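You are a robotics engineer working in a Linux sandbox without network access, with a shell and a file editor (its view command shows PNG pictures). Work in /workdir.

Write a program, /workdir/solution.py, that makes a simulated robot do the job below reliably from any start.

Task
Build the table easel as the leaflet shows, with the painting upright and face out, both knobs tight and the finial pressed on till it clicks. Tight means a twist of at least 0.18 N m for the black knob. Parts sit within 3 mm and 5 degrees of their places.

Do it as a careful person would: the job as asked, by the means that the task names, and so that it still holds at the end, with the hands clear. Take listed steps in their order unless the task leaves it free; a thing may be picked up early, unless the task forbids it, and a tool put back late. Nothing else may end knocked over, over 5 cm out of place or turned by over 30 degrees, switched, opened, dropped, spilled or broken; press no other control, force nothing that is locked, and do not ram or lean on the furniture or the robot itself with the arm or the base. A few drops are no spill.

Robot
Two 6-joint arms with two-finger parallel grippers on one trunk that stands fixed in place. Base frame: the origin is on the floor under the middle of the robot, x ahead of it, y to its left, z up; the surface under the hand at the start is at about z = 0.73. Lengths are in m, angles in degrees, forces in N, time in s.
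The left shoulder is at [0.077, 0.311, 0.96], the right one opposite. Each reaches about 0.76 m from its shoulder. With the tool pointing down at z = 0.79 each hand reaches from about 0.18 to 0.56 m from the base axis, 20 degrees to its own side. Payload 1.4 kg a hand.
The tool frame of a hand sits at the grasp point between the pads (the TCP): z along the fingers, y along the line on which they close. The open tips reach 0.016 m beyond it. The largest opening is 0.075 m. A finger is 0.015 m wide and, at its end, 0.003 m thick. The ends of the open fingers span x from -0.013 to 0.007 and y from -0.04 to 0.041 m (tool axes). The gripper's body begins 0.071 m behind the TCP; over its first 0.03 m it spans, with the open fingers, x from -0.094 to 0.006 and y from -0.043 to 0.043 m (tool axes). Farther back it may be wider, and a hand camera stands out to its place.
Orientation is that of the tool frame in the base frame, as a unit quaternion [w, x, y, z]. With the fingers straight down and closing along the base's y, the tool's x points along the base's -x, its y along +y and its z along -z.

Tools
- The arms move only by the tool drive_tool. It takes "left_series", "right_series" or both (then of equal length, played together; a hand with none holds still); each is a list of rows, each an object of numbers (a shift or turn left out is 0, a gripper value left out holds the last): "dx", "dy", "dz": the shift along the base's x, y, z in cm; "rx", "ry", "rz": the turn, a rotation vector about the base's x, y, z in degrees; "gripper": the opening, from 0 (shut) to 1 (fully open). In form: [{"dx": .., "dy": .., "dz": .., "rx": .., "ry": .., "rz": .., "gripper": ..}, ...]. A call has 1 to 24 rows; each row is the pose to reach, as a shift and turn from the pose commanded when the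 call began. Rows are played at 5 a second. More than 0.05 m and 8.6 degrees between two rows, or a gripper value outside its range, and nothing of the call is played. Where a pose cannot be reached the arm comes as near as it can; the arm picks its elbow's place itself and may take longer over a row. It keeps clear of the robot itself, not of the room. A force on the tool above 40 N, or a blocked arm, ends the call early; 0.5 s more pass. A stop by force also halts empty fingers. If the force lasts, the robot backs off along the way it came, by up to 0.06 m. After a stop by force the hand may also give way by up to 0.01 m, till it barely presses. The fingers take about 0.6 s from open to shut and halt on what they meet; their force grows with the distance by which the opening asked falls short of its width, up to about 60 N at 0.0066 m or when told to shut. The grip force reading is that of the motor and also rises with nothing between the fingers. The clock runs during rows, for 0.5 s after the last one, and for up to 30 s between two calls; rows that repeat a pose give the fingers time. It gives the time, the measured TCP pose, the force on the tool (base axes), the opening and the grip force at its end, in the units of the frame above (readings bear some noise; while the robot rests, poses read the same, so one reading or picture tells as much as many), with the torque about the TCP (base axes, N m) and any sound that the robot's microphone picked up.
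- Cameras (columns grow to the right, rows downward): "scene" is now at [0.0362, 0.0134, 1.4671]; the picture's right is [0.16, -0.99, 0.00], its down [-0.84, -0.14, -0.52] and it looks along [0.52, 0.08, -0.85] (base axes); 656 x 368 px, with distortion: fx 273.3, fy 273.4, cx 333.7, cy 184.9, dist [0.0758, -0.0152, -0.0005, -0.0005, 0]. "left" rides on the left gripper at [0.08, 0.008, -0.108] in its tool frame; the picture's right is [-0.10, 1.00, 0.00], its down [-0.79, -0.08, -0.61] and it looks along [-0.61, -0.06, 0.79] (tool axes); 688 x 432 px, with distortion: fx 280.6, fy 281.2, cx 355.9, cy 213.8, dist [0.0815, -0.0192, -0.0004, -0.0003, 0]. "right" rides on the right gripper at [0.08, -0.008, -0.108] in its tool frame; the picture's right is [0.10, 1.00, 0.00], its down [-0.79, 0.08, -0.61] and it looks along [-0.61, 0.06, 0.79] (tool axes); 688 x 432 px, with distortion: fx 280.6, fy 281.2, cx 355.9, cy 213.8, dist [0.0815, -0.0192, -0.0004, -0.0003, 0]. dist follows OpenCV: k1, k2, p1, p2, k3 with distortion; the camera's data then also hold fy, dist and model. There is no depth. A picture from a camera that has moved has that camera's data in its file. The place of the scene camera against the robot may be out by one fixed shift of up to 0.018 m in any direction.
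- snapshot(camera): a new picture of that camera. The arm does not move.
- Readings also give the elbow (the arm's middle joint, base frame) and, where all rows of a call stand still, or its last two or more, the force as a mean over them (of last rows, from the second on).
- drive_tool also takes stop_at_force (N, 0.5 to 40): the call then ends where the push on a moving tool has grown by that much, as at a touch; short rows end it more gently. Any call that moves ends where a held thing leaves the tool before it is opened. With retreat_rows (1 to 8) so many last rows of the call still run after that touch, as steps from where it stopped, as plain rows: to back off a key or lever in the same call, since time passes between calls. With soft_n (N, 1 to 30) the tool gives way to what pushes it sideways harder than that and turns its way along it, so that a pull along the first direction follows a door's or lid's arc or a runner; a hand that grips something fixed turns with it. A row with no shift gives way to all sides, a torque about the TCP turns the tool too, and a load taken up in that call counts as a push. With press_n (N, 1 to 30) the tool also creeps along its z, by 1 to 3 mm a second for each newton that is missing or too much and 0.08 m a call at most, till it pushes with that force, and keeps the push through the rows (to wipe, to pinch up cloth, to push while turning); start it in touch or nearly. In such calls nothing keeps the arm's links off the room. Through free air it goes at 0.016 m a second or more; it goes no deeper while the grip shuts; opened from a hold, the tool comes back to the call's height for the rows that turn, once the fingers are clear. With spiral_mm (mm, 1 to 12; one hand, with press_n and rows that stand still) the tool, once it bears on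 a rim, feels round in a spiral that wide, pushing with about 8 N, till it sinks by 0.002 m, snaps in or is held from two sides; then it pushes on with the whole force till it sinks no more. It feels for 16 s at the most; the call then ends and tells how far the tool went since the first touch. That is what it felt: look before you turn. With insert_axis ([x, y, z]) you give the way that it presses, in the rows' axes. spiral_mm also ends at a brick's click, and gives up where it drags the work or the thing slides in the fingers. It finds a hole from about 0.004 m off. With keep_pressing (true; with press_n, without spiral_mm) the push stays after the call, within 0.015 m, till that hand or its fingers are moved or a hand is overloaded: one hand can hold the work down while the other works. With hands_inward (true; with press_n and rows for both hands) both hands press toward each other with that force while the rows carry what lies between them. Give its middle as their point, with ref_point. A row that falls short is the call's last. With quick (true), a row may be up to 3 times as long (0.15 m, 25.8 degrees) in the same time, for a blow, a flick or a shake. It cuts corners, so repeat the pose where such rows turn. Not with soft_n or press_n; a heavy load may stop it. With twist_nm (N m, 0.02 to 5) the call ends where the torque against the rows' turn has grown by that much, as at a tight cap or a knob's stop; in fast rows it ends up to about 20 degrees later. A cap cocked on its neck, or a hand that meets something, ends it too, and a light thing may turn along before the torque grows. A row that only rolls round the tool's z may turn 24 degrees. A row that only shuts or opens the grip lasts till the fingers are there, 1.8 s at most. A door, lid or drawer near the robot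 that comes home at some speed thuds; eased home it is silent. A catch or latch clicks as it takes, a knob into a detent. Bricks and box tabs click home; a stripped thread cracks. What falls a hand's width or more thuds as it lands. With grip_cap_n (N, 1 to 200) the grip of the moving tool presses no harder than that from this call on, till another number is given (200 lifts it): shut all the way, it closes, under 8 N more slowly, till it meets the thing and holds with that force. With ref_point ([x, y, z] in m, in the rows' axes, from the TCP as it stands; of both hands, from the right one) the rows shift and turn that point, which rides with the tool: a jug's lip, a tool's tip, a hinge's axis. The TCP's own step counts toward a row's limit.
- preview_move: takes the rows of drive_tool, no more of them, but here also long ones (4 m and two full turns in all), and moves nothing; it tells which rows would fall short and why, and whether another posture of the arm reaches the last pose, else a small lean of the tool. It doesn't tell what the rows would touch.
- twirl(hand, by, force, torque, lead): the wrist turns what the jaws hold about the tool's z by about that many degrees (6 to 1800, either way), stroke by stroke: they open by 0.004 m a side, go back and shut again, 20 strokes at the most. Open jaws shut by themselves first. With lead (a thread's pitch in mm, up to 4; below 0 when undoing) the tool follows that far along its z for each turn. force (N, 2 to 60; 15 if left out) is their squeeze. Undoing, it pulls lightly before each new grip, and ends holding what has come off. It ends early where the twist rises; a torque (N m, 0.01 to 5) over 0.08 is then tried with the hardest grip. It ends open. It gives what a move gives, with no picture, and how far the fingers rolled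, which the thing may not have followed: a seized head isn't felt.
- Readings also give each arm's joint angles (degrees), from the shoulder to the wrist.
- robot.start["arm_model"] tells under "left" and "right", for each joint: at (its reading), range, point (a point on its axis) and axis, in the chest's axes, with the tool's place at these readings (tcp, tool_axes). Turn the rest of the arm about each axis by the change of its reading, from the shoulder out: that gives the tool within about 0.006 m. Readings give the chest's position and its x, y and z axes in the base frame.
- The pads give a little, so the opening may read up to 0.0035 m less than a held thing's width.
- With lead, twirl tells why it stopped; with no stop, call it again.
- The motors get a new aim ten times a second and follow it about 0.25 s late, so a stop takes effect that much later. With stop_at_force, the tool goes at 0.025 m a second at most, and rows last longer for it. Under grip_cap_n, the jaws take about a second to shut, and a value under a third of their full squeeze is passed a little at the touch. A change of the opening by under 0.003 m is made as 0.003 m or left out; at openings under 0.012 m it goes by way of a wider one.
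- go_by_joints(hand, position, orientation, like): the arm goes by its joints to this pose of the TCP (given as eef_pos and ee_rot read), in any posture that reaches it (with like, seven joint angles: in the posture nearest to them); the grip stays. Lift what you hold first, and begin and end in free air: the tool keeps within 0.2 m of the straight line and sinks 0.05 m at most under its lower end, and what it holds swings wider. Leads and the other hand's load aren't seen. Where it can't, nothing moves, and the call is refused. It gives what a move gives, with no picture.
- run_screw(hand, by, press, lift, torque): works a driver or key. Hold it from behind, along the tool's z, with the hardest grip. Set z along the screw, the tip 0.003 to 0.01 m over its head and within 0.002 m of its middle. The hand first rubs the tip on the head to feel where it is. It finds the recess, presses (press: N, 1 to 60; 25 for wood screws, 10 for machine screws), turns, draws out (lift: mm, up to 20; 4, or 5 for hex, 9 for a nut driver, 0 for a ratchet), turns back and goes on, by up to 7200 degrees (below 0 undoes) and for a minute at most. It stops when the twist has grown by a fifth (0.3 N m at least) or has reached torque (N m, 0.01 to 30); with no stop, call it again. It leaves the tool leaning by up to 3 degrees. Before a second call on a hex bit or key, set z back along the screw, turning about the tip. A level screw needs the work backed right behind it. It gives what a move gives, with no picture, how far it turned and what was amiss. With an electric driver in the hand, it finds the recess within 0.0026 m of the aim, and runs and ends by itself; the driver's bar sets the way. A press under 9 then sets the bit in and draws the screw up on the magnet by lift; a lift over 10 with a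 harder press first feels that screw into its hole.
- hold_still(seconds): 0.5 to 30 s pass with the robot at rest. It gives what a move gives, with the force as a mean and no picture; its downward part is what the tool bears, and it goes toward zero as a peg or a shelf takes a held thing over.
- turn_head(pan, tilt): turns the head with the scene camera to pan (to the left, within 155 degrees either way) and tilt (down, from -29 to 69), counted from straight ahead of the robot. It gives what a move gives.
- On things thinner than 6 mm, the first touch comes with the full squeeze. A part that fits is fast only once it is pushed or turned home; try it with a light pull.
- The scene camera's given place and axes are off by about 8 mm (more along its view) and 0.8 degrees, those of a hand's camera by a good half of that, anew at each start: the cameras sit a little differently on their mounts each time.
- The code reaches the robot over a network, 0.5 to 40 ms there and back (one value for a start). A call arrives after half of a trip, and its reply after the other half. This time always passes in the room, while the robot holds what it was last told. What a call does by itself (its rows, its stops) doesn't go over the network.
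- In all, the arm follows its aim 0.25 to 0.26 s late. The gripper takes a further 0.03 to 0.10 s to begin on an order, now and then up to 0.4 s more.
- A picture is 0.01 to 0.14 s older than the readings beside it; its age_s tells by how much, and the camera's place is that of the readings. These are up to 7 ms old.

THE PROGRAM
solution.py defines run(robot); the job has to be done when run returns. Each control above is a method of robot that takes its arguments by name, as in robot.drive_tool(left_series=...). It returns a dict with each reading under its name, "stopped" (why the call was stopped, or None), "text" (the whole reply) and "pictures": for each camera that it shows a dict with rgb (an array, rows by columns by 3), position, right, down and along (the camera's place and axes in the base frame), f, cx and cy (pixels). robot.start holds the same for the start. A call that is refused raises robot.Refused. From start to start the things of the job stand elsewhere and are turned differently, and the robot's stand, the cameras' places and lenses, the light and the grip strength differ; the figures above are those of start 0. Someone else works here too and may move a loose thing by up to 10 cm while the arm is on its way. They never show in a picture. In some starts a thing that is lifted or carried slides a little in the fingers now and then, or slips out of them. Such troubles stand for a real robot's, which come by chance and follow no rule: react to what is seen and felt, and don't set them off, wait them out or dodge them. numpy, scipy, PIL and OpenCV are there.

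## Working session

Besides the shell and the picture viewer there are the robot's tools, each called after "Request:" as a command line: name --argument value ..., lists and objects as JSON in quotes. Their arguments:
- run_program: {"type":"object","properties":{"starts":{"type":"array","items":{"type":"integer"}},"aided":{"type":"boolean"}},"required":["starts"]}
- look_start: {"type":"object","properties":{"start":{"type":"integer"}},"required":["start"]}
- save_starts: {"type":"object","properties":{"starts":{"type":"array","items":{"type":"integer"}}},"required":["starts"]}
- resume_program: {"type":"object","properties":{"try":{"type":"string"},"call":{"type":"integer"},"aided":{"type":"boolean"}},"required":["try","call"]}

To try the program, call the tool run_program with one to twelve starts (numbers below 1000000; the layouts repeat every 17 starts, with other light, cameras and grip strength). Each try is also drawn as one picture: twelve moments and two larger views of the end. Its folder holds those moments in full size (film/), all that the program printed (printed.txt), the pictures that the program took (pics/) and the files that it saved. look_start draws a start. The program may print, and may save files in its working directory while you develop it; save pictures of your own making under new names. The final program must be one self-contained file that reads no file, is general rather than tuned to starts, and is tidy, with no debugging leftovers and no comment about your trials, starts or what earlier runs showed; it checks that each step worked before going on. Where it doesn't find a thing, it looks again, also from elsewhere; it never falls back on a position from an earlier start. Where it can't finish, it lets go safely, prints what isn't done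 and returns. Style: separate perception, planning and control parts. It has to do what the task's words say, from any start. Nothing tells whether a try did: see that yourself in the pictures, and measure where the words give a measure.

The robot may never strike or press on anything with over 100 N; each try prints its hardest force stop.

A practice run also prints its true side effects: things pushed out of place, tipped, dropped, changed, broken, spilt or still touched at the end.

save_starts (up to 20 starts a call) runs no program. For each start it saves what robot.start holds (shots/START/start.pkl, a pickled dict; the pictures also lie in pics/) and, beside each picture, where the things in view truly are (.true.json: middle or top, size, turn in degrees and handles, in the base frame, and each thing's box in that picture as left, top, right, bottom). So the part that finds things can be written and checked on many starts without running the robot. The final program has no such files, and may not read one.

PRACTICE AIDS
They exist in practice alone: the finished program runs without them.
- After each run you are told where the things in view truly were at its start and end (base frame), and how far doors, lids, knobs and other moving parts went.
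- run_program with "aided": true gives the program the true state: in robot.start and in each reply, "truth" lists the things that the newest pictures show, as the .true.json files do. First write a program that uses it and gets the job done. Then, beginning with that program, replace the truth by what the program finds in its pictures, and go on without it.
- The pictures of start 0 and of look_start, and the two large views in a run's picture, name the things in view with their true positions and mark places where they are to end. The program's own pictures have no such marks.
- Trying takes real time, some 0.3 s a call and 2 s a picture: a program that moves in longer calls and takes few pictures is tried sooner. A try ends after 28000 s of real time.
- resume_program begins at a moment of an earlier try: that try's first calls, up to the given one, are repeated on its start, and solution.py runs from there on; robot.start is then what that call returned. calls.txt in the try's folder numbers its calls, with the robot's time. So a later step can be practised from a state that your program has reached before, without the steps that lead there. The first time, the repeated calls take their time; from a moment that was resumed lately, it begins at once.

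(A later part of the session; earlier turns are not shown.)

```bash
cd /workdir/dev; cat src/g_finder.py
```

```text
# ======================================================================
# Perception, part 5: finding parts in several pictures at once
# ======================================================================

WORK_AREA = np.array([[0.14, -0.8], [0.8, 0.76]])
FARTHEST_PART = 0.72


def in_work_area(points):
    return np.all((points[..., :2] > WORK_AREA[0]) & (points[..., :2] < (FARTHEST_PART, WORK_AREA[1, 1])), axis=-1)


@functools.cache
def probes_of(shape, most):
    """So many points along a shape's edges, and half as many on its skin."""
    run = shape.end - shape.start
    length = np.cumsum(np.linalg.norm(run, axis=1) * shape.trust)
    edge = np.searchsorted(length, (np.arange(most) + 0.5) / most * length[-1])
    point = shape.start[edge] + run[edge] * (np.arange(most) * 0.618 % 1)[:, None]
    edges = Samples(point=point, run=unit(run[edge]) * length[-1] / most, face_a=shape.face_a[edge], face_b=shape.face_b[edge])
    area = np.cumsum(shape.skin_area * (shape.skin_colour >= 0))
    spot = np.searchsorted(area, (np.arange(most // 2) + 0.5) / (most // 2) * area[-1])
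    skin = Samples(point=shape.skin[spot], normal=shape.skin_normal[spot])
    for samples in (edges, skin):
        samples.__dict__ = {key: values.T.astype(np.float32) for key, values in samples.__dict__.items()}
    edges.sharp, skin.colour = shape.sharp[edge], shape.skin_colour[spot]
    return edges, skin


class Shot:
    """A picture that is kept for searching, with its camera's pose against a thing that lies still."""

    def __init__(self, view, anchor):
        self.picture, self.anchor, self.local = view.picture, anchor, inverse(anchor.pose) @ view.pose
        self.from_afar = view.camera is view.world.head
        arms = [pair for node, pair in zip(*view.scene()) if isinstance(node, Hand)]
        self.unseen = grown(self.picture.silhouette(arms), 4) | grown(self.cover([(MOUNT, np.eye(4))]), 2)
        self.unseen[[0, -1]] = self.unseen[:, [0, -1]] = True
        self.open = ~self.unseen

    @property
    def pose(self):
        return self.anchor.pose @ self.local

    def cover(self, placed, colours=None):
        back = inverse(self.pose)
        return self.picture.silhouette([(shape, back @ T) for shape, T in placed], colours)

    def claim(self, things, sought):
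        """Leaves open the pixels that show none of these things, or a flat one in another colour than the sought shape's."""
        flat, others = ([(thing.shape, thing.pose) for thing in things if thing.kind.lies_flat == is_flat]
                        for is_flat in (True, False))
        self.open = ~self.unseen & ~grown(self.cover(others) | self.cover(flat, [COLOURS[k] for k in sought.colours]), 1)

    def spots(self, shape, count, random):
        """Rays through open pixels of a shape's colours, mostly from patches that are not much larger than it."""
        colour = self.picture.colour_maps[shape.colours].max(0) / np.float32(255)
        size = round(4 * shape.radius * self.picture.focal[0] / (1.3 * (self.pose[2, 3] - TABLE_Z)))
        chance = np.cumsum((colour > 0.6) * self.open * (1.05 - cv2.blur(colour, (size, size))) ** 3, dtype=float)
        row, column = np.divmod(np.searchsorted(chance, random.random(count) * chance[-1]), self.picture.width)
        return self.picture.rays(np.c_[column, row]) @ self.pose[:3, :3].T

    def likeness(self, shape, poses, slack, most):
        """For each pose, how much of the shape is in view, and how well (0 to 1) it agrees with the picture."""
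        picture, (edges, skin), T = self.picture, probes_of(shape, most), inverse(self.pose) @ poses
        middle = T[:, :3] @ np.r_[shape.middle, 1]
        some = np.flatnonzero((middle[:, 2] > 0.05) & picture.inside(picture.project(middle), -30))
        R, t = T[some, :3, :3].astype(np.float32), T[some, :3, 3:].astype(np.float32)
        eye = -np.sum(R * t, 1)

        def placed(samples):
            point = R @ samples.point + t
            index = picture.index_of(picture.project(point.transpose(0, 2, 1)))
            return point, index, self.open.take(index)

        def facing(samples, normal):
            return eye @ normal - np.sum(samples.point * normal, 0)

        point, index, seen = placed(edges)
        a, b, run = facing(edges, edges.face_a) > 0, facing(edges, edges.face_b) > 0, R @ edges.run
        depth = np.maximum(point[:, 2], 0.02)
        du, dv = ((run[:, k] - point[:, k] * run[:, 2] / depth) / depth for k in (0, 1))
        length = np.hypot(du, dv) * (seen & ((a != b) | (a & edges.sharp))) * np.float32(picture.focal[0] / 4)
        layer = np.rint(np.arctan2(-du, dv) * np.float32(DIRECTIONS / math.pi)).astype(np.int32) % DIRECTIONS
        edge_share = np.sum(length * picture.evidence_at(index, layer, slack), 1) / (length.sum(1) + 0.5)
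        _, index, seen = placed(skin)
        area = np.maximum(facing(skin, skin.normal), 0) * seen
        colour_share = np.sum(area * picture.evidence_at(index, DIRECTIONS + skin.colour, slack // 2), 1) / (area.sum(1) + 0.1)
        amount, merit = np.zeros((2, len(poses)))
        amount[some], merit[some] = length.sum(1), 0.55 * edge_share + 0.45 * colour_share
        return amount, merit


class Ground:
    """The height of the table and of the flat things on it."""

    CELL = 1.5 * MM

    def __init__(self, things):
        self.heights = np.full(self.cells(WORK_AREA[1])[::-1] + 1, TABLE_Z, np.float32)
        pieces = [apply(thing.pose, solid.corners) for thing in things for solid in thing.shape.solids]
        for corners in sorted(pieces, key=lambda corners: corners[:, 2].max()):
            cv2.fillConvexPoly(self.heights, cv2.convexHull(self.cells(corners)), corners[:, 2].max())
        self.heights = cv2.erode(self.heights, np.ones((3, 3)))

    def cells(self, points):
        return np.rint((np.clip(points[..., :2], *WORK_AREA) - WORK_AREA[0]) / self.CELL).astype(np.int32)

    def gaps(self, shape, poses):
        """How far the shape is above the ground at each pose."""
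        points = np.r_[shape.corners, probes_of(shape, 240)[0].point.T] @ poses[:, :3, :3].transpose(0, 2, 1) + poses[:, None, :3, 3]
        cells = self.cells(points)
        return np.min(points[..., 2] - self.heights[cells[..., 1], cells[..., 0]], 1)


@dataclass(eq=False)
class Sighting:
    kind: Kind
    pose: np.ndarray
    merit: float
    close_views: int

    @property
    def middle(self):
        return apply(self.pose, self.kind.shape.middle)


class Search:
    """Breeds guesses at where a part lies. Each is a row: its heart, its heading, two tilts, and on which side it rests."""

    # Per round: the slack in pixels, the step in pixels, how many guesses breed, and how many points are probed.
    ROUNDS = ((4, 8, 50, 90), (4, 5, 40, 90), (4, 4, 24, 150), (2, 2.5, 16, 150), (2, 2, 12, 240),
              (0, 1.2, 8, 240), (0, 0.8, 5, 360), (0, 0.5, 4, 360))

    def __init__(self, kind, shots, ground, random):
        self.kind, self.shape, self.shots, self.ground, self.random = kind, kind.shape, shots, ground, random
        self.rests = np.array(kind.rests)
        self.heart = self.shape.heart
        self.heights = self.rests[:, 2] @ np.r_[self.heart, 1]
        self.extents = np.array([np.ptp(apply(rest, self.shape.corners), axis=0) / 2 for rest in kind.rests])
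        self.pixel = min(1.25 * (shot.pose[2, 3] - TABLE_Z) / shot.picture.focal[0] for shot in shots)

    def poses(self, guesses):
        turns = (Rotation.from_rotvec(guesses[:, 3:4] * Z) * Rotation.from_rotvec(guesses[:, 4:7] * (1, 1, 0))).as_matrix()
        T = self.rests[guesses[:, 6].astype(int)]
        T[:, :3, :3] = turns @ T[:, :3, :3]
        T[:, :3, 3] = guesses[:, :3] - T[:, :3, :3] @ self.heart
        return T

    def any_rest(self, count):
        return self.random.integers(len(self.rests), size=count) * (self.random.random(count) < 0.7)

    def first_guesses(self, shot, count):
        """Each puts some point of the part, resting in some way, onto a pixel of its colour."""
        rays = shot.spots(self.shape, count, self.random)
        guesses = np.zeros((count, 7))
        guesses[:, 3], guesses[:, 6] = self.random.uniform(0, 2 * math.pi, count), self.any_rest(count)
        guesses[:, 2] = TABLE_Z + self.heights[guesses[:, 6].astype(int)]
        guesses[:, 2] += self.random.choice((0, 6 * MM, 14 * MM), count) * (not self.kind.lies_flat)
        skin = self.shape.skin[self.shape.skin_colour >= 0]
        spot = transform_each(self.poses(guesses), self.random.choice(skin, count))
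        hit = shot.pose[:3, 3] + rays * (spot[:, 2:] - shot.pose[2, 3]) / np.minimum(rays[:, 2:], -0.05)
        guesses[:, :2] = hit[:, :2] - spot[:, :2]
        return guesses[in_work_area(guesses)]

    def guess_at(self, T):
        rest = np.argmax(self.rests[:, 2, :3] @ T[2, :3])
        return np.r_[apply(T, self.heart), heading(T @ inverse(self.rests[rest])), 0, 0, rest]

    def offspring(self, parents, step, count):
        random, children = self.random, parents[np.arange(count) % len(parents)]
        x, y, z = self.extents[children[:, 6].astype(int)].T
        change = step * random.standard_t(3, (count, 6)) * (random.random((count, 6)) < 0.6)
        change[:, :3] *= np.c_[np.maximum(x / y / 4, 1), np.maximum(y / x / 4, 1), np.full(count, 0.5)]
        change[:, 3:] = np.clip(change[:, 3:] / np.c_[np.hypot(x, y), np.hypot(y, z), np.hypot(x, z)], -0.6, 0.6)
        along = (change[:, 0] + 1j * change[:, 1]) * np.exp(1j * children[:, 3])
        change[:, 0], change[:, 1] = along.real, along.imag
        children[:, :6] += change * ((1, 1, 0, 1, 0, 0) if self.kind.lies_flat else 1)
        children[:, 4:6] = np.clip(children[:, 4:6], -0.7, 0.7) * (random.random((count, 1)) < 0.75)
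        turned = np.flatnonzero(random.random(count) < 0.12)
        children[turned, 3] += random.choice((0, 1, 2, 2, 2, 3), len(turned)) * math.pi / 2
        children[turned[::2], 6] = self.any_rest(len(turned[::2]))
        if not self.kind.lies_flat:
            dropped = np.flatnonzero(random.random(count) < 0.5)
            children[dropped, 2] -= self.ground.gaps(self.shape, self.poses(children[dropped]))
        return np.r_[parents, children[in_work_area(children)]]

    def judge(self, guesses, slack, most):
        """Each guess's score, and its amount and merit in each shot. Level parts that touch the ground are the likeliest."""
        poses = self.poses(guesses)
        amount, merit = np.transpose([shot.likeness(self.shape, poses, slack, most) for shot in self.shots], (1, 0, 2))
        oddness = 0.02 * np.minimum(np.hypot(guesses[:, 4], guesses[:, 5]) / (6 * DEG), 1) + 0.04 * (guesses[:, 6] > 0)
        if slack < 4 and not self.kind.lies_flat:
            oddness += np.interp(self.ground.gaps(self.shape, poses), (-8 * MM, 0, 8 * MM), (0.1, 0, 0.06))
        return np.sum(np.sqrt(amount) * (merit - oddness - 0.3 - 0.03 * slack), 0), amount, merit

    def rivals(self, guesses, score):
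        """The best guesses at places that lie well apart."""
        return distinct(guesses[:, :3], score, 15 * MM + 0.25 * self.shape.radius, 4, len(score))

    def run(self, hints=()):
        """The likeliest poses, best first."""
        count = 4000 if self.shape.radius < 40 * MM else 9000
        guesses = np.concatenate([self.first_guesses(shot, count // len(self.shots)) for shot in self.shots]
                                 + [self.offspring(self.guess_at(T)[None], 2 * self.pixel, 100) for T in hints])
        if not len(guesses):
            return []
        score = self.judge(guesses, 4, 48)[0]
        for slack, step, breeders, most in self.ROUNDS:
            apart = 1.5 * max(step, 2) * self.pixel
            ends = self.poses(guesses)[:, :3, 2 if self.kind.is_round else 0] * self.shape.radius / 2
            traits = np.c_[guesses[:, :3], ends, guesses[:, 6]]
            parents = guesses[distinct(traits, score, apart, breeders) + self.rivals(guesses, score)]
            guesses = self.offspring(parents, step * self.pixel, 900)
            score, amount, merit = self.judge(guesses, slack, most)
        close = (amount > 6) & (merit > 0.4) & ~np.array([[shot.from_afar] for shot in self.shots])
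        merit = np.sum(amount * merit, 0) / (amount.sum(0) + 1)
        best = self.rivals(guesses, score)
        return [Sighting(self.kind, T, merit[k], close[:, k].sum()) for k, T in zip(best, self.poses(guesses[best]))]


class Finder:
    """Gathers shots, and puts the things that it finds in them into the belief."""

    def __init__(self, world):
        self.world, self.shots, self.random = world, [], np.random.default_rng(0)
        self.overdue = set()

    def keep(self, view, found=()):
        """Keeps a view, in which some things were found as believed."""
        anchors = [thing for thing in found if found[thing] and thing.kind.lies_flat]
        self.shots.append(Shot(view, min(anchors, default=self.world.origin,
                                         key=lambda thing: np.trace(self.world.doubt(thing, self.world.lens)))))

    def sightings(self, kind):
        known, board = [thing for thing in self.world.things if thing.known], self.world.one("board")
        for shot in self.shots:
            shot.claim(known, kind.shape)
        seats = [board.pose @ seat for seat in SEATS.get(kind.name, ()) if board.known]
        return Search(kind, self.shots, Ground([thing for thing in known if thing.kind.lies_flat]), self.random).run(seats)

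    def find_flat(self, thing):
        best = next(iter(self.sightings(thing.kind)), None)
        note("  find", thing.kind.name, best and (best.pose[:2, 3].round(3).tolist(), round(heading(best.pose) / DEG), round(float(best.merit), 2)))  # DEV
        if best and best.merit > 0.45:
            self.world.put(thing, best.pose, on_a_level(best.pose, 20, 2, 0.3, 0.05))

    def find_easel(self, view):
        """Tries the base, with all that is built on it, wherever there seems to be a base."""
        base, best = self.world.one("base"), (0.0, None)
        easel = [thing for thing in self.world.things if thing.root is base and thing.shape.radius > 60 * MM]
        for sighting, quarters in itertools.product(self.sightings(base.kind), range(4)):
            T = sighting.pose @ turn_z(quarters * 90 * DEG)
            self.world.put(base, T, on_a_level(T, 8, 4, 3, 0.3), None, view.camera)
            fit = view.best_fit(easel)
            if fit and fit.holds(base):
                best = max(best, (fit.worth, fit.values[self.world.nodes.index(base)]), key=lambda pair: pair[0])
        self.world.forget(base)
        note("  find easel", best[1] is not None and (best[1][:2, 3].round(3).tolist(), round(heading(best[1]) / DEG), round(float(best[0]), 2)))  # DEV
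        if best[1] is not None:
            T = shift(*best[1][:2, 3], TABLE_Z) @ turn_z(heading(best[1]))
            self.world.put(base, T, on_a_level(T, 20, 2, 0.3, 0.05))

    def find_boards(self):
        """Finds the tray and the board, which face the robot. They look alike, but the tray bears beech parts."""
        boards, shot = [self.world.one("tray"), self.world.one("board")], self.shots[-1]
        for thing in boards[::-1]:
            self.find_flat(thing)
        poses = [thing.pose @ turn_z(-90 * DEG * round(heading(thing.pose) / (90 * DEG) + 1)) for thing in boards if thing.known]
        poses.sort(key=lambda T: -shot.picture.colour_maps[COLOURS.index("beech")][shot.cover([(boards[0].shape, T)])].mean())
        for k, thing in enumerate(boards):
            self.world.forget(thing)
            if len(poses) == 2:
                self.world.put(thing, poses[k], on_a_level(poses[k], 20, 2, 0.3, 0.05))

    def find_flat_things(self, view):
        """Starts afresh with a view from afar, and finds in it the base and the boards if they are missing."""
        base, lost = self.world.one("base"), [thing for thing in self.world.things if thing.kind.lies_flat and not thing.known]
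        view.match([thing for thing in self.world.things if thing.known and thing.shape.radius > 60 * MM])
        self.shots = [Shot(view, self.world.origin)]
        if base in lost:
            self.find_easel(view)
        if set(lost) - {base}:
            self.find_boards()
        new = [thing for thing in lost if thing.known]
        if new:
            view.accept(view.settle(new, np.zeros(len(self.world.cov)), (3, 2, 1.5, 1)))
        self.shots = []
        self.keep(view, view.match([thing for thing in self.world.things if thing.known and thing.kind.lies_flat]))

    def accept(self, thing, T):
        anchor = min((shot.anchor for shot in self.shots), key=lambda node: np.linalg.norm(node.pose[:3, 3] - T[:3, 3]))
        tilt = min(4, 0.07 / thing.shape.radius)
        self.world.put(thing, T, on_a_level(T, 1.2, 1.5 * tilt, 1.0, tilt), None, anchor)

    def has_room(self, sighting):
        """Whether a sighted part would lie clear of the parts that are known."""
        parts = Space([(thing.shape, thing.pose) for thing in self.world.things if thing.known and not thing.kind.lies_flat])
        return parts.clearance(place_balls(sighting.pose, sighting.kind.balls), table=False) > -5 * MM

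    def rank(self, sighting):
        """Which of two sightings at one place to believe. A small part fits onto a piece of a large one, but not the other way."""
        return sighting.merit + 0.08 * math.log(sighting.kind.shape.radius) + 0.08 * (sighting.kind in self.overdue)

    def start_over(self):
        """Forgets all loose parts, since one of them may have been taken for a missing one; gives them."""
        self.overdue = {thing.kind for thing in self.world.things if not thing.known}
        loose = [thing for thing in self.world.things if not (thing.parent or thing.kind.lies_flat)]
        for thing in loose:
            self.world.forget(thing)
        return loose

    def find_parts(self, parts, least, ease):
        """Finds those of some parts that the shots show with some merit (less for large ones). Gives places where the others may be.

        The rail waits till the ledge is known, whose top looks much like it.
        """
        while True:
            missing = [thing for thing in parts if not thing.known and (thing.kind.name != "rail" or self.world.one("ledge").known)]
            sightings = [sighting for kind in dict.fromkeys(thing.kind for thing in missing)
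                         for sighting in self.sightings(kind) if self.has_room(sighting)]
            sightings.sort(key=self.rank, reverse=True)
            note("  find", *["%s %d,%d %.2f/%d;" % (s.kind.name, *s.middle[:2] * 1e3, s.merit, s.close_views) for s in sightings if s.merit > 0.5])  # DEV
            clear = [sighting for sighting in sightings if sighting.close_views >= 2
                     and sighting.merit > least - ease * math.log(sighting.kind.shape.radius / (12 * MM))]
            if not clear:
                return [max((s for s in sightings if s.kind is kind), key=lambda s: s.merit).middle
                        for kind in dict.fromkeys(s.kind for s in sightings if s.merit > 0.45)]
            for sighting in clear:
                thing = next((thing for thing in missing if thing.kind is sighting.kind and not thing.known), None)
                if thing and sighting.merit > clear[0].merit - 0.09 and self.has_room(sighting):
                    self.accept(thing, sighting.pose)


# ======================================================================
# Perception, part 6: what else stands about
# ======================================================================

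class Clutter:
    """Whatever is no part of the job, as columns that stand on a grid."""

    CELL, LOW, TALL, GIVE = 0.008, 0.15, 0.55, 0.006
    XS, YS, ZS = np.arange(0.0, 0.95, CELL), np.arange(-0.9, 0.9, CELL), np.arange(CELL / 2, TALL + 0.05, CELL)

    def __init__(self, heights):
        self.heights = heights
        cells_away = distance_transform_edt(self.ZS > heights[..., None])
        self.distance = (cells_away * self.CELL + self.GIVE - self.CELL / 2).astype(np.float32)

    def gaps(self, x, y, z):
        cells = [np.clip((value - axis[0]) / self.CELL + 0.5, 0, len(axis) - 1).astype(np.int32)
                 for value, axis in ((x, self.XS), (y, self.YS), (z - TABLE_Z, self.ZS))]
        return self.distance[tuple(cells)]

    def raised(self):
        """The same, with room for low things anywhere."""
        return Clutter(np.maximum(self.heights, self.LOW))

    @classmethod
    def limits(cls, right_edge=-0.62):
        """What stands on the table within reach is low; the leaflets and walls beyond may be tall."""
        return np.where((cls.XS[:, None] < 0.68) & (cls.YS < 0.62) & (cls.YS > right_edge), cls.LOW, cls.TALL)

    @classmethod
    def seen_in(cls, shots, things, earlier=None):
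        """Cuts away all that any shot sees through, to a table top or a board; from an earlier map, if there is one."""
        cells = np.stack(np.meshgrid(cls.XS, cls.YS, cls.ZS[::2] + TABLE_Z, indexing="ij"), -1).astype(np.float32)
        cut, strange = np.zeros((2,) + cells.shape[:3], bool)
        placed = [(thing.shape, thing.pose) for thing in things if thing.known]
        for shot in shots:
            picture, boards = shot.picture, shot.cover(placed, ["birch"])
            colour = dict(zip(COLOURS, picture.colour_maps > 150))
            top = (colour["green top"] | truly_blue(picture.rgb, colour["blue top"])) & ~shot.cover(placed)
            bare = ~grown(~(top | colour["birch"] & boards), 1) & ~shot.unseen
            back = inverse(shot.pose).astype(np.float32)
            points = cells @ back[:3, :3].T + back[:3, 3]
            index = picture.index_of(picture.project(points))
            cut |= bare.take(index) & (points[..., 2] > 0.02)
            strange |= ~(grown(bare | shot.cover(placed), 3) | shot.unseen).take(index) & (points[..., 2] > 0.02)
        limits = earlier.heights if earlier else cls.limits(cls.YS[np.argmax(cut[:, :, 0].sum(0) > 8)] - 2 * cls.CELL)
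        strange[limits > (0 if earlier else cls.LOW)] = True
        heights = np.minimum(np.cumprod(strange & ~cut, 2).sum(2) * 2 * cls.CELL, limits)
        feet = np.concatenate([cells[:, :, 0], np.full(heights.shape + (1,), 6 * MM)], -1)
        heights[Space(placed).clearance(feet[..., None, :], table=False) < 0] = 0
        return cls(cv2.morphologyEx(heights, cv2.MORPH_OPEN, np.ones((3, 3))))
```

```bash
cd /workdir/dev; cat src/f1_world.py; cat src/k_rig.py
```

```text
# ======================================================================
# Perception, part 3: the belief about arms, cameras and things (a Kalman filter)
# ======================================================================

CLEAR_LEAD = 1.5


def spread(shifts_mm, turns_deg):
    """A pose's covariance from standard deviations along and about its axes."""
    return np.diag(np.r_[np.broadcast_to(shifts_mm, 3) * MM, np.broadcast_to(turns_deg, 3) * DEG] ** 2)


def spread_at(T, reference, covariance):
    """A covariance that is given in the axes of `reference`, in those of T."""
    A = adjoint(inverse(T) @ reference)
    return A @ covariance @ A.T


def on_a_level(T, shift_mm, turn_deg, height_mm=0.0, tilt_deg=0.0):
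    """The covariance of a pose that may be off mainly along the table."""
    return spread_at(T, pose(None, T[:3, 3]), spread((shift_mm, shift_mm, height_mm), (tilt_deg, tilt_deg, turn_deg)))


class Node:
    """Something with an uncertain pose, given in the axes of its parent (None: the room)."""

    surprises = spread(3, 0.3)

    def __init__(self, slot, parent, local):
        self.slot, self.parent, self.local = slot, parent, local

    @property
    def pose(self):
        return self.local if self.parent is None else self.parent.pose @ self.local

    def slope(self, size):
        """Its step, in its own axes, per change of the filter's state: 6 x size."""
        G = np.zeros((6, size)) if self.parent is None else adjoint(inverse(self.local)) @ self.parent.slope(size)
        G[:, self.slot] += np.eye(6)
        return G

    def correct(self, change):
        self.local = self.local @ nudge(change[self.slot])


class Thing(Node):
    def __init__(self, slot, kind):
        super().__init__(slot, None, None)
        self.kind, self.shape = kind, kind.shape
        self.place, self.width, self.fast, self.guided, self.last_middle = None, 0.0, False, False, None
        self.leads = np.zeros(len(kind.ways_round) - 1)

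    @property
    def other_ways(self):
        """The other ways round that it may still lie, as no picture has given the believed one a clear lead over them."""
        return self.kind.ways_round[1:][self.leads < CLEAR_LEAD]

    @property
    def known(self):
        return self.root.local is not None

    @property
    def holder(self):
        return self.parent if isinstance(self.parent, Hand) else None

    @property
    def root(self):
        return self.parent.root if isinstance(self.parent, Thing) else self

    @property
    def middle(self):
        return apply(self.pose, self.shape.middle)

    def slipping(self, shift_mm, turn_deg):
        """The covariance of a slip in the fingers; round parts pivot between the pads more easily, unless the easel guides them."""
        pivot = min(2.2 * turn_deg, 2.5 if self.guided else 90) if self.kind.is_round else turn_deg
        return spread_at(self.pose, self.holder.pose, spread(np.multiply((1, 0.2, 1), shift_mm), (turn_deg / 3, pivot, turn_deg / 3)))

    @property
    def surprises(self):
        """The covariance of a slip in the fingers, or of a nudge."""
        if self.holder:
            return self.slipping(4, 7)
        if self.place and self.place.hosts:
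            sliding = {"peg": spread((0.4, 0.4, 3.5), 0.5), "painting": spread((6, 1.5, 1), (3, 0.8, 1))}
            return sliding.get(self.kind.name, spread(1.5, 0.8))
        if self.kind.lies_flat:
            return on_a_level(self.pose, 4, 1.5)
        return on_a_level(self.pose, 4, min(25, 0.25 / self.shape.radius), 1, 2)


class Hand:
    """Where a hand truly is: its shoulder sits a little askew, and each joint is off its reading by a sum of five terms."""

    # Rows: fixed offset, bend per N m, play on gravity's side, play on the side it came from, the rest.
    USUAL = DEG * np.array([[0, 0, 0, 0, 0, 0], [0, 0.04, 0.04, 0.35, 0.45, 0], [0, 0, 0, 0.13, 0.12, 0.04],
                            [-0.17, -0.09, -0.02, -0.04, -0.05, -0.06], [0, 0, 0, 0, 0, 0]])
    DOUBT = DEG * np.array([[0.5, 0.6, 0.6, 2.2, 2.0, 2.2], [0, 0.03, 0.05, 0.15, 0.3, 0.2], [0, 0, 0, 0.07, 0.1, 0.07],
                            [0.03, 0.04, 0.04, 0.04, 0.04, 0.04], [0.06, 0.06, 0.07, 0.08, 0.09, 0.09]])

    surprises = np.diag((DOUBT * np.array([[0.3], [0.3], [0.3], [0.0], [3.0]])).ravel() ** 2)

    def __init__(self, slot, name):
        self.slot, self.name = slot, name
        self.local = self.USUAL.copy()
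        self.q, self.came_from, self.opening, self.load = None, np.zeros(6), FULL_OPENING, 0.0
        self.shoulder, self.camera, self.lens, self._cache = None, None, None, (None,)

    @property
    def askew(self):
        return self.shoulder.local @ inverse(SHOULDER[self.name])

    def terms(self, q, came_from=0.0):
        torques = gravity_torques(self.name, q, self.load)
        ones = np.ones_like(torques)
        return np.stack([ones, torques, np.tanh(torques / 0.04), came_from * ones, ones], -2)

    def errors(self, q):
        return np.sum(self.terms(q) * self.local, -2)

    def frames_at(self, q):
        """The true poses of the links at these joint readings."""
        return self.askew @ link_frames(self.name, q + self.errors(q))

    def frames_for(self, T):
        """The poses of the links when the tool is at T."""
        return self.askew @ link_frames(self.name, joints_for(self.name, inverse(self.askew) @ T))

    def rough_joints(self, T):
        return joints_for(self.name, inverse(self.askew) @ T) - self.local[0]

    def joints_to_reach(self, T):
        """The joint readings at which the tool truly is at T."""
        near = self.rough_joints(T)
        return near + self.local[0] - self.errors(near)

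    def _now(self):
        key = (self.q.tobytes(), self.came_from.tobytes(), self.local.tobytes(), self.shoulder.local.tobytes(), self.load)
        if key != self._cache[0]:
            terms = self.terms(self.q, self.came_from)
            true = self.q + np.sum(terms * self.local, 0)
            self._cache = key, self.askew @ link_frames(self.name, true), (jacobian(self.name, true)[:, None] * terms).reshape(6, -1)
        return self._cache

    @property
    def frames(self):
        return self._now()[1]

    @property
    def pose(self):
        return self.frames[6]

    def slope(self, size):
        G = np.zeros((6, size))
        G[:, self.slot], G[:, self.shoulder.slot] = self._now()[2], adjoint(inverse(self.pose) @ self.shoulder.local)
        return G

    def correct(self, change):
        self.local = self.local + change[self.slot].reshape(5, 6)


class World:
    """All nodes, with one covariance over their errors."""

    def __init__(self):
        self.cov, self.nodes = np.zeros((0, 0)), []
        self.room, self.clutter = [(MOUNT, np.eye(4)), (TRUNK, np.eye(4))], None
        self.hands = {name: self._add(Hand, np.diag(Hand.DOUBT.ravel() ** 2), name) for name in HANDS}
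        for name, hand in self.hands.items():
            hand.shoulder = self._add(Node, spread((8, 3, 3), (0.3, 0.6, 0.3)), None, SHOULDER[name] @ turn_y(-0.8 * DEG))
            hand.camera = self._add(Node, spread((3, 3, 5.5), 0.35), hand, CAMERA_MOUNT[name])
        self.head, self.lens = (self._add(Node, np.zeros((6, 6)), None, np.eye(4)) for _ in range(2))
        self.things = [self._add(Thing, np.zeros((6, 6)), kind)
                       for name, kind in KINDS.items() for _ in range(HOW_MANY[name])]
        self.origin = self._add(Node, np.zeros((6, 6)), None, np.eye(4))

    def _add(self, node_type, covariance, *arguments):
        size = len(self.cov)
        self.cov = block_diag(self.cov, covariance)
        self.nodes.append(node_type(slice(size, len(self.cov)), *arguments))
        return self.nodes[-1]

    def all(self, name):
        return [thing for thing in self.things if thing.kind.name == name]

    def one(self, name):
        return self.all(name)[0]

    def other(self, hand):
        return self.hands[OTHER[hand.name]]

    def at(self, step):
        return next((thing for thing in self.things if thing.place is step), None)

    def misplacement(self, step):
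        """The shift of a step's part, in its own axes, from where it belongs on its hosts."""
        thing, places = self.at(step), [self.at(host).pose @ inverse(host.place) @ step.place for host in step.hosts]
        return (thing.middle - np.mean([apply(T, thing.shape.middle) for T in places], 0)) @ thing.pose[:3, :3]

    def held_by(self, hand):
        return next((thing for thing in self.things if thing.parent is hand), None)

    def values(self):
        return [node.local for node in self.nodes]

    def restore(self, values):
        for node, local in zip(self.nodes, values):
            node.local = local

    def correct(self, change):
        for node in self.nodes:
            if node.local is not None:
                node.correct(change)

    def put(self, node, T, covariance, parent=None, tied_to=None):
        """Sets a node's pose anew. With `tied_to`, it also shares that node's present error."""
        node.parent, node.local = parent, T if parent is None else inverse(parent.pose) @ T
        G = np.zeros((6, len(self.cov)))
        if tied_to is not None:
            G = self.slope(tied_to, None, T) - (0 if parent is None else self.slope(parent, None, T))
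        shared = G @ self.cov
        self.cov[node.slot, :], self.cov[:, node.slot] = shared, shared.T
        self.cov[node.slot, node.slot] = shared @ G.T + covariance

    def relabel(self, thing, motion):
        """Describes a thing by one of its look-alike poses."""
        thing.local, A = thing.local @ motion, adjoint(inverse(motion))
        self.cov[thing.slot, :] = A @ self.cov[thing.slot, :]
        self.cov[:, thing.slot] = self.cov[:, thing.slot] @ A.T

    def forget(self, thing):
        if thing.known:
            thing.last_middle = thing.middle
        self.put(thing, None, np.zeros((6, 6)))
        thing.leads[:] = 0

    def loosen(self, node, covariance):
        self.cov[node.slot, node.slot] += covariance

    def slope(self, node, seen_from, T=None):
        """The step of a node against another (or the room), in the axes of T, per change of the state."""
        back = inverse(node.pose if T is None else T)
        G = adjoint(back @ node.pose) @ node.slope(len(self.cov))
        return G if seen_from is None else G - adjoint(back @ seen_from.pose) @ seen_from.slope(len(self.cov))

    def doubt(self, node, seen_from, T=None):
        G = self.slope(node, seen_from, T)
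        return G @ self.cov @ G.T

    def arm_moved(self, hand, q, came_from):
        """Takes in new joint readings; what was known of the last term fades with the way gone."""
        if hand.q is not None:
            way = np.abs(q - hand.q)
            kept = np.exp(-0.15 * np.minimum(way / DEG, 1) - np.linalg.norm(way) / (40 * DEG))
            rest = np.arange(hand.slot.stop - 6, hand.slot.stop)
            hand.local = np.r_[hand.local[:4], hand.local[4:] * kept]
            self.cov[rest, :] *= kept[:, None]
            self.cov[:, rest] *= kept
            self.cov[rest, rest] += (1 - kept ** 2) * Hand.DOUBT[4] ** 2
        hand.q, hand.came_from = q, came_from


# ======================================================================
# Control, part 1: moving the soft arms, and keeping the belief up to date
# ======================================================================

FRICTION = np.array([0.3, 0.3, 0.45, 0.75, 0.75, 0.78]) * DEG
FRICTION_PER_NM = np.array([0, 0.125, 0.11, 0.3, 0.8, 0]) * DEG
DROOP = np.array([-0.05, 0.2, -0.3, 0.1, 0, -0.1]) * DEG
ROWS_PER_CALL = 24
ROW_SHIFT, ROW_TURN = 0.047, 8.2 * DEG


def eased(rows):
    """Fractions of a way that takes that many rows at full speed, with a soft start and stop."""
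    k = np.arange(max(2, math.ceil(rows + 2.1)))
    speed = np.minimum(np.minimum(k + 0.6, k[::-1] + 0.4), 2.5)
    return np.cumsum(speed) / speed.sum()


def rows_between(tools, shift_per_row, turn_per_row):
    """How many rows each step along a series of poses takes."""
    steps = inverse(tools[:-1]) @ tools[1:]
    return np.maximum(np.linalg.norm(steps[:, :3, 3], axis=1) / shift_per_row,
                      Rotation.from_matrix(steps[:, :3, :3]).magnitude() / turn_per_row)


def directions(start, postures):
    """For each posture of a series, which way (-1 to 1) each joint is going."""
    way, ways = np.zeros(6), []
    for step in np.diff(np.r_[[start], postures], axis=0):
        way = np.clip(way + step / (0.15 * DEG), -1, 1)
        ways.append(way)
    return np.array(ways)


class Rig:
    """Sends the robot's calls. Each command leads its joint by the friction, which is learnt on the way."""

    def __init__(self, robot, world):
        self.robot, self.world = robot, world
        self.trim = {hand: np.zeros((2, 6)) for hand in world.hands.values()}
        self.clicks = 0
        self.take_in(robot.start)
        for name, hand in world.hands.items():
            hand.lens = Lens(robot.start["pictures"][name])
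        self.aim = {hand: hand.q for hand in world.hands.values()}
        self.adrift = set()

    def take_in(self, reply):
        for name, hand in self.world.hands.items():
            q = joints_for(name, from_quaternion(reply[f"{name}_ee_rot"], reply[f"{name}_eef_pos"]))
            moved = np.zeros(6) if hand.q is None else q - hand.q
            self.world.arm_moved(hand, q, np.clip(hand.came_from + moved / (0.12 * DEG), -1, 1))
            hand.opening = reply[f"{name}_grip_width"]
        self.reply = reply
        self.clicks += bool(re.search("heard.*(snap|click)", reply["text"]))

    def lead(self, hand, postures, ways):
        torques = gravity_torques(hand.name, postures, hand.load)
        sag = (torques - gravity_torques(hand.name, postures)) / STIFFNESS
        up, down = self.trim[hand]
        return ways * (FRICTION + FRICTION_PER_NM * np.abs(torques) + (up - down) / 2) + DROOP + (up + down) / 2 - sag

    def send(self, hand, aims, opening=None, **options):
        """Plays a series of joint commands, in as many rows and calls as it takes."""
        aims = np.r_[[self.aim[hand]], np.clip(aims, JOINT_LOW + 0.1 * DEG, JOINT_HIGH - 0.1 * DEG)]
        counts = rows_between(tool_at(hand.name, aims), ROW_SHIFT, ROW_TURN).astype(int) + 1
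        aims = np.concatenate([np.linspace(a, b, n + 1)[1:] for a, b, n in zip(aims, aims[1:], counts)])
        for part in np.array_split(aims, math.ceil(len(aims) / ROWS_PER_CALL)):
            start, tools = tool_at(hand.name, self.aim[hand]), tool_at(hand.name, part)
            turns = Rotation.from_matrix(tools[:, :3, :3] @ start[:3, :3].T).as_rotvec(degrees=True)
            rows = [dict(zip(("dx", "dy", "dz", "rx", "ry", "rz"), row))
                    for row in np.c_[(tools[:, :3, 3] - start[:3, 3]) * 100, turns].tolist()]
            if opening is not None:
                rows[0]["gripper"] = float(np.clip(opening / FULL_OPENING, 0, 1))
            self.aim[hand] = part[-1]
            self.play(hand, rows, **options)

    def play(self, hand, rows, **options):
        try:
            self.take_in(self.robot.drive_tool(**{f"{hand.name}_series": rows}, **options))
            stop, short = self.reply["stopped"], re.search("out of reach.*", self.reply["text"])
        except self.robot.Refused as refusal:
            stop, short = str(refusal), None
        if stop or short:  # DEV
            note("  STOP", hand.name, stop, short and short[0][40:], hand.q / DEG, self.aim[hand] / DEG)  # DEV
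        for arm in self.aim:
            if stop or (short and arm is hand):
                self.resync(arm)
        held = self.world.held_by(hand)
        if held and "left the tool" in (stop or ""):
            raise Slipped(held)
        if stop or (short and len(rows) > 1):
            raise Stopped(f"the {hand.name} arm was stopped: {stop or short[0]}")

    def follow(self, hand, postures, push=None, free=True, **options):
        """Goes through the postures; `push` is a force and a torque (tool axes) to bear on something meanwhile."""
        if not np.all(np.isfinite(postures)):
            raise Setback(f"the {hand.name} arm cannot reach that far")
        if hand in self.adrift:
            self.resync(hand)
        play, start = hand.local[3], hand.q
        ways = directions(start + hand.came_from * play, postures)
        came_from = np.where(np.abs(ways) > 0.9, ways, hand.came_from)
        postures = postures - came_from * play
        postures, ways = np.r_[[start], postures, postures[-1:]], np.r_[0.7 * ways[1:2], ways, ways[-1:]]
        aims = postures + self.lead(hand, postures, ways)
        if push is not None:
            aims += np.outer(np.minimum(np.arange(len(aims)) / 3, 1), jacobian(hand.name, postures[-1]).T @ push / STIFFNESS)
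        try:
            self.send(hand, aims, **options)
            if free and rows_between(tool_at(hand.name, np.array([postures[-1], hand.q])), 14 * MM, 3.5 * DEG)[0] > 1:
                self.resync(hand)
                raise Stopped(f"the {hand.name} arm did not get where it was sent")
        except Stopped:
            TRACE.append(("move", hand.name, start, postures, aims, hand.q, free, self.reply))  # DEV
            if free:
                passed = np.linalg.norm((postures - hand.q) * JOINT_REACH, axis=1).argmin()
                self.follow(hand, postures[passed::-1][:5], free=False)
            raise
        moved = (np.abs(hand.q - start) > 0.25 * DEG) & (np.abs(ways[-1]) > 0.9)
        hand.came_from = np.where(moved, ways[-1], hand.came_from)
        miss = postures[-1] - hand.q
        TRACE.append(("move", hand.name, start, postures, aims, hand.q, free, self.reply))  # DEV
        if free:
            lesson = 0.35 * np.clip(miss, -0.7 * DEG, 0.7 * DEG) * np.array([ways[-1] > 0.9, ways[-1] < -0.9])
            self.trim[hand] = np.clip(self.trim[hand] + lesson, -0.8 * DEG, 0.8 * DEG)

    def travel(self, hand, path):
        """Goes straight from posture to posture."""
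        postures = []
        for a, b in zip(np.r_[[hand.q], path], path):
            fine = np.linspace(a, b, 21)
            needed = np.maximum(rows_between(tool_at(hand.name, fine), 0.04, 7 * DEG), np.abs(b - a).max() / (180 * DEG))
            rows = np.r_[0, np.cumsum(needed)]
            postures += [a + t * (b - a) for t in np.interp(eased(rows[-1]) * rows[-1], rows, np.linspace(0, 1, 21))]
        self.follow(hand, np.array(postures))

    def line(self, hand, goal, speed=0.05, via=(), **options):
        """Takes the tool straight to a pose, maybe by way of others."""
        corners, tools = [hand.pose, *via, goal], []
        for a, b, rows in zip(corners, corners[1:], rows_between(np.array(corners), speed / 5, 4 * DEG)):
            tools += [blend(a, b, t) for t in eased(rows)]
        self.follow(hand, hand.joints_to_reach(np.array(tools)), **options)

    def resync(self, hand):
        """Makes the present pose the commanded one, which is not known after a call that ended early."""
        T = tool_at(hand.name, hand.q)
        x, y, z, w = Rotation.from_matrix(T[:3, :3]).as_quat()
        self.aim[hand] = hand.q
        try:
            self.take_in(self.robot.go_by_joints(hand=hand.name, position=T[:3, 3].tolist(), orientation=[w, x, y, z],
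                                                 like=list(self.reply[f"{hand.name}_joint angles"])))
            self.adrift.discard(hand)
        except self.robot.Refused:
            note("  NO RESYNC", __import__("sys").exc_info()[1])  # DEV
            self.adrift.add(hand)

    def grip(self, hand, opening):
        self.send(hand, [self.aim[hand]], opening)

    def picture(self, name):
        return Picture(self.robot.snapshot(camera=name)["pictures"][name])

    def turn_head(self, pan, tilt):
        self.take_in(self.robot.turn_head(pan=pan, tilt=tilt))
```

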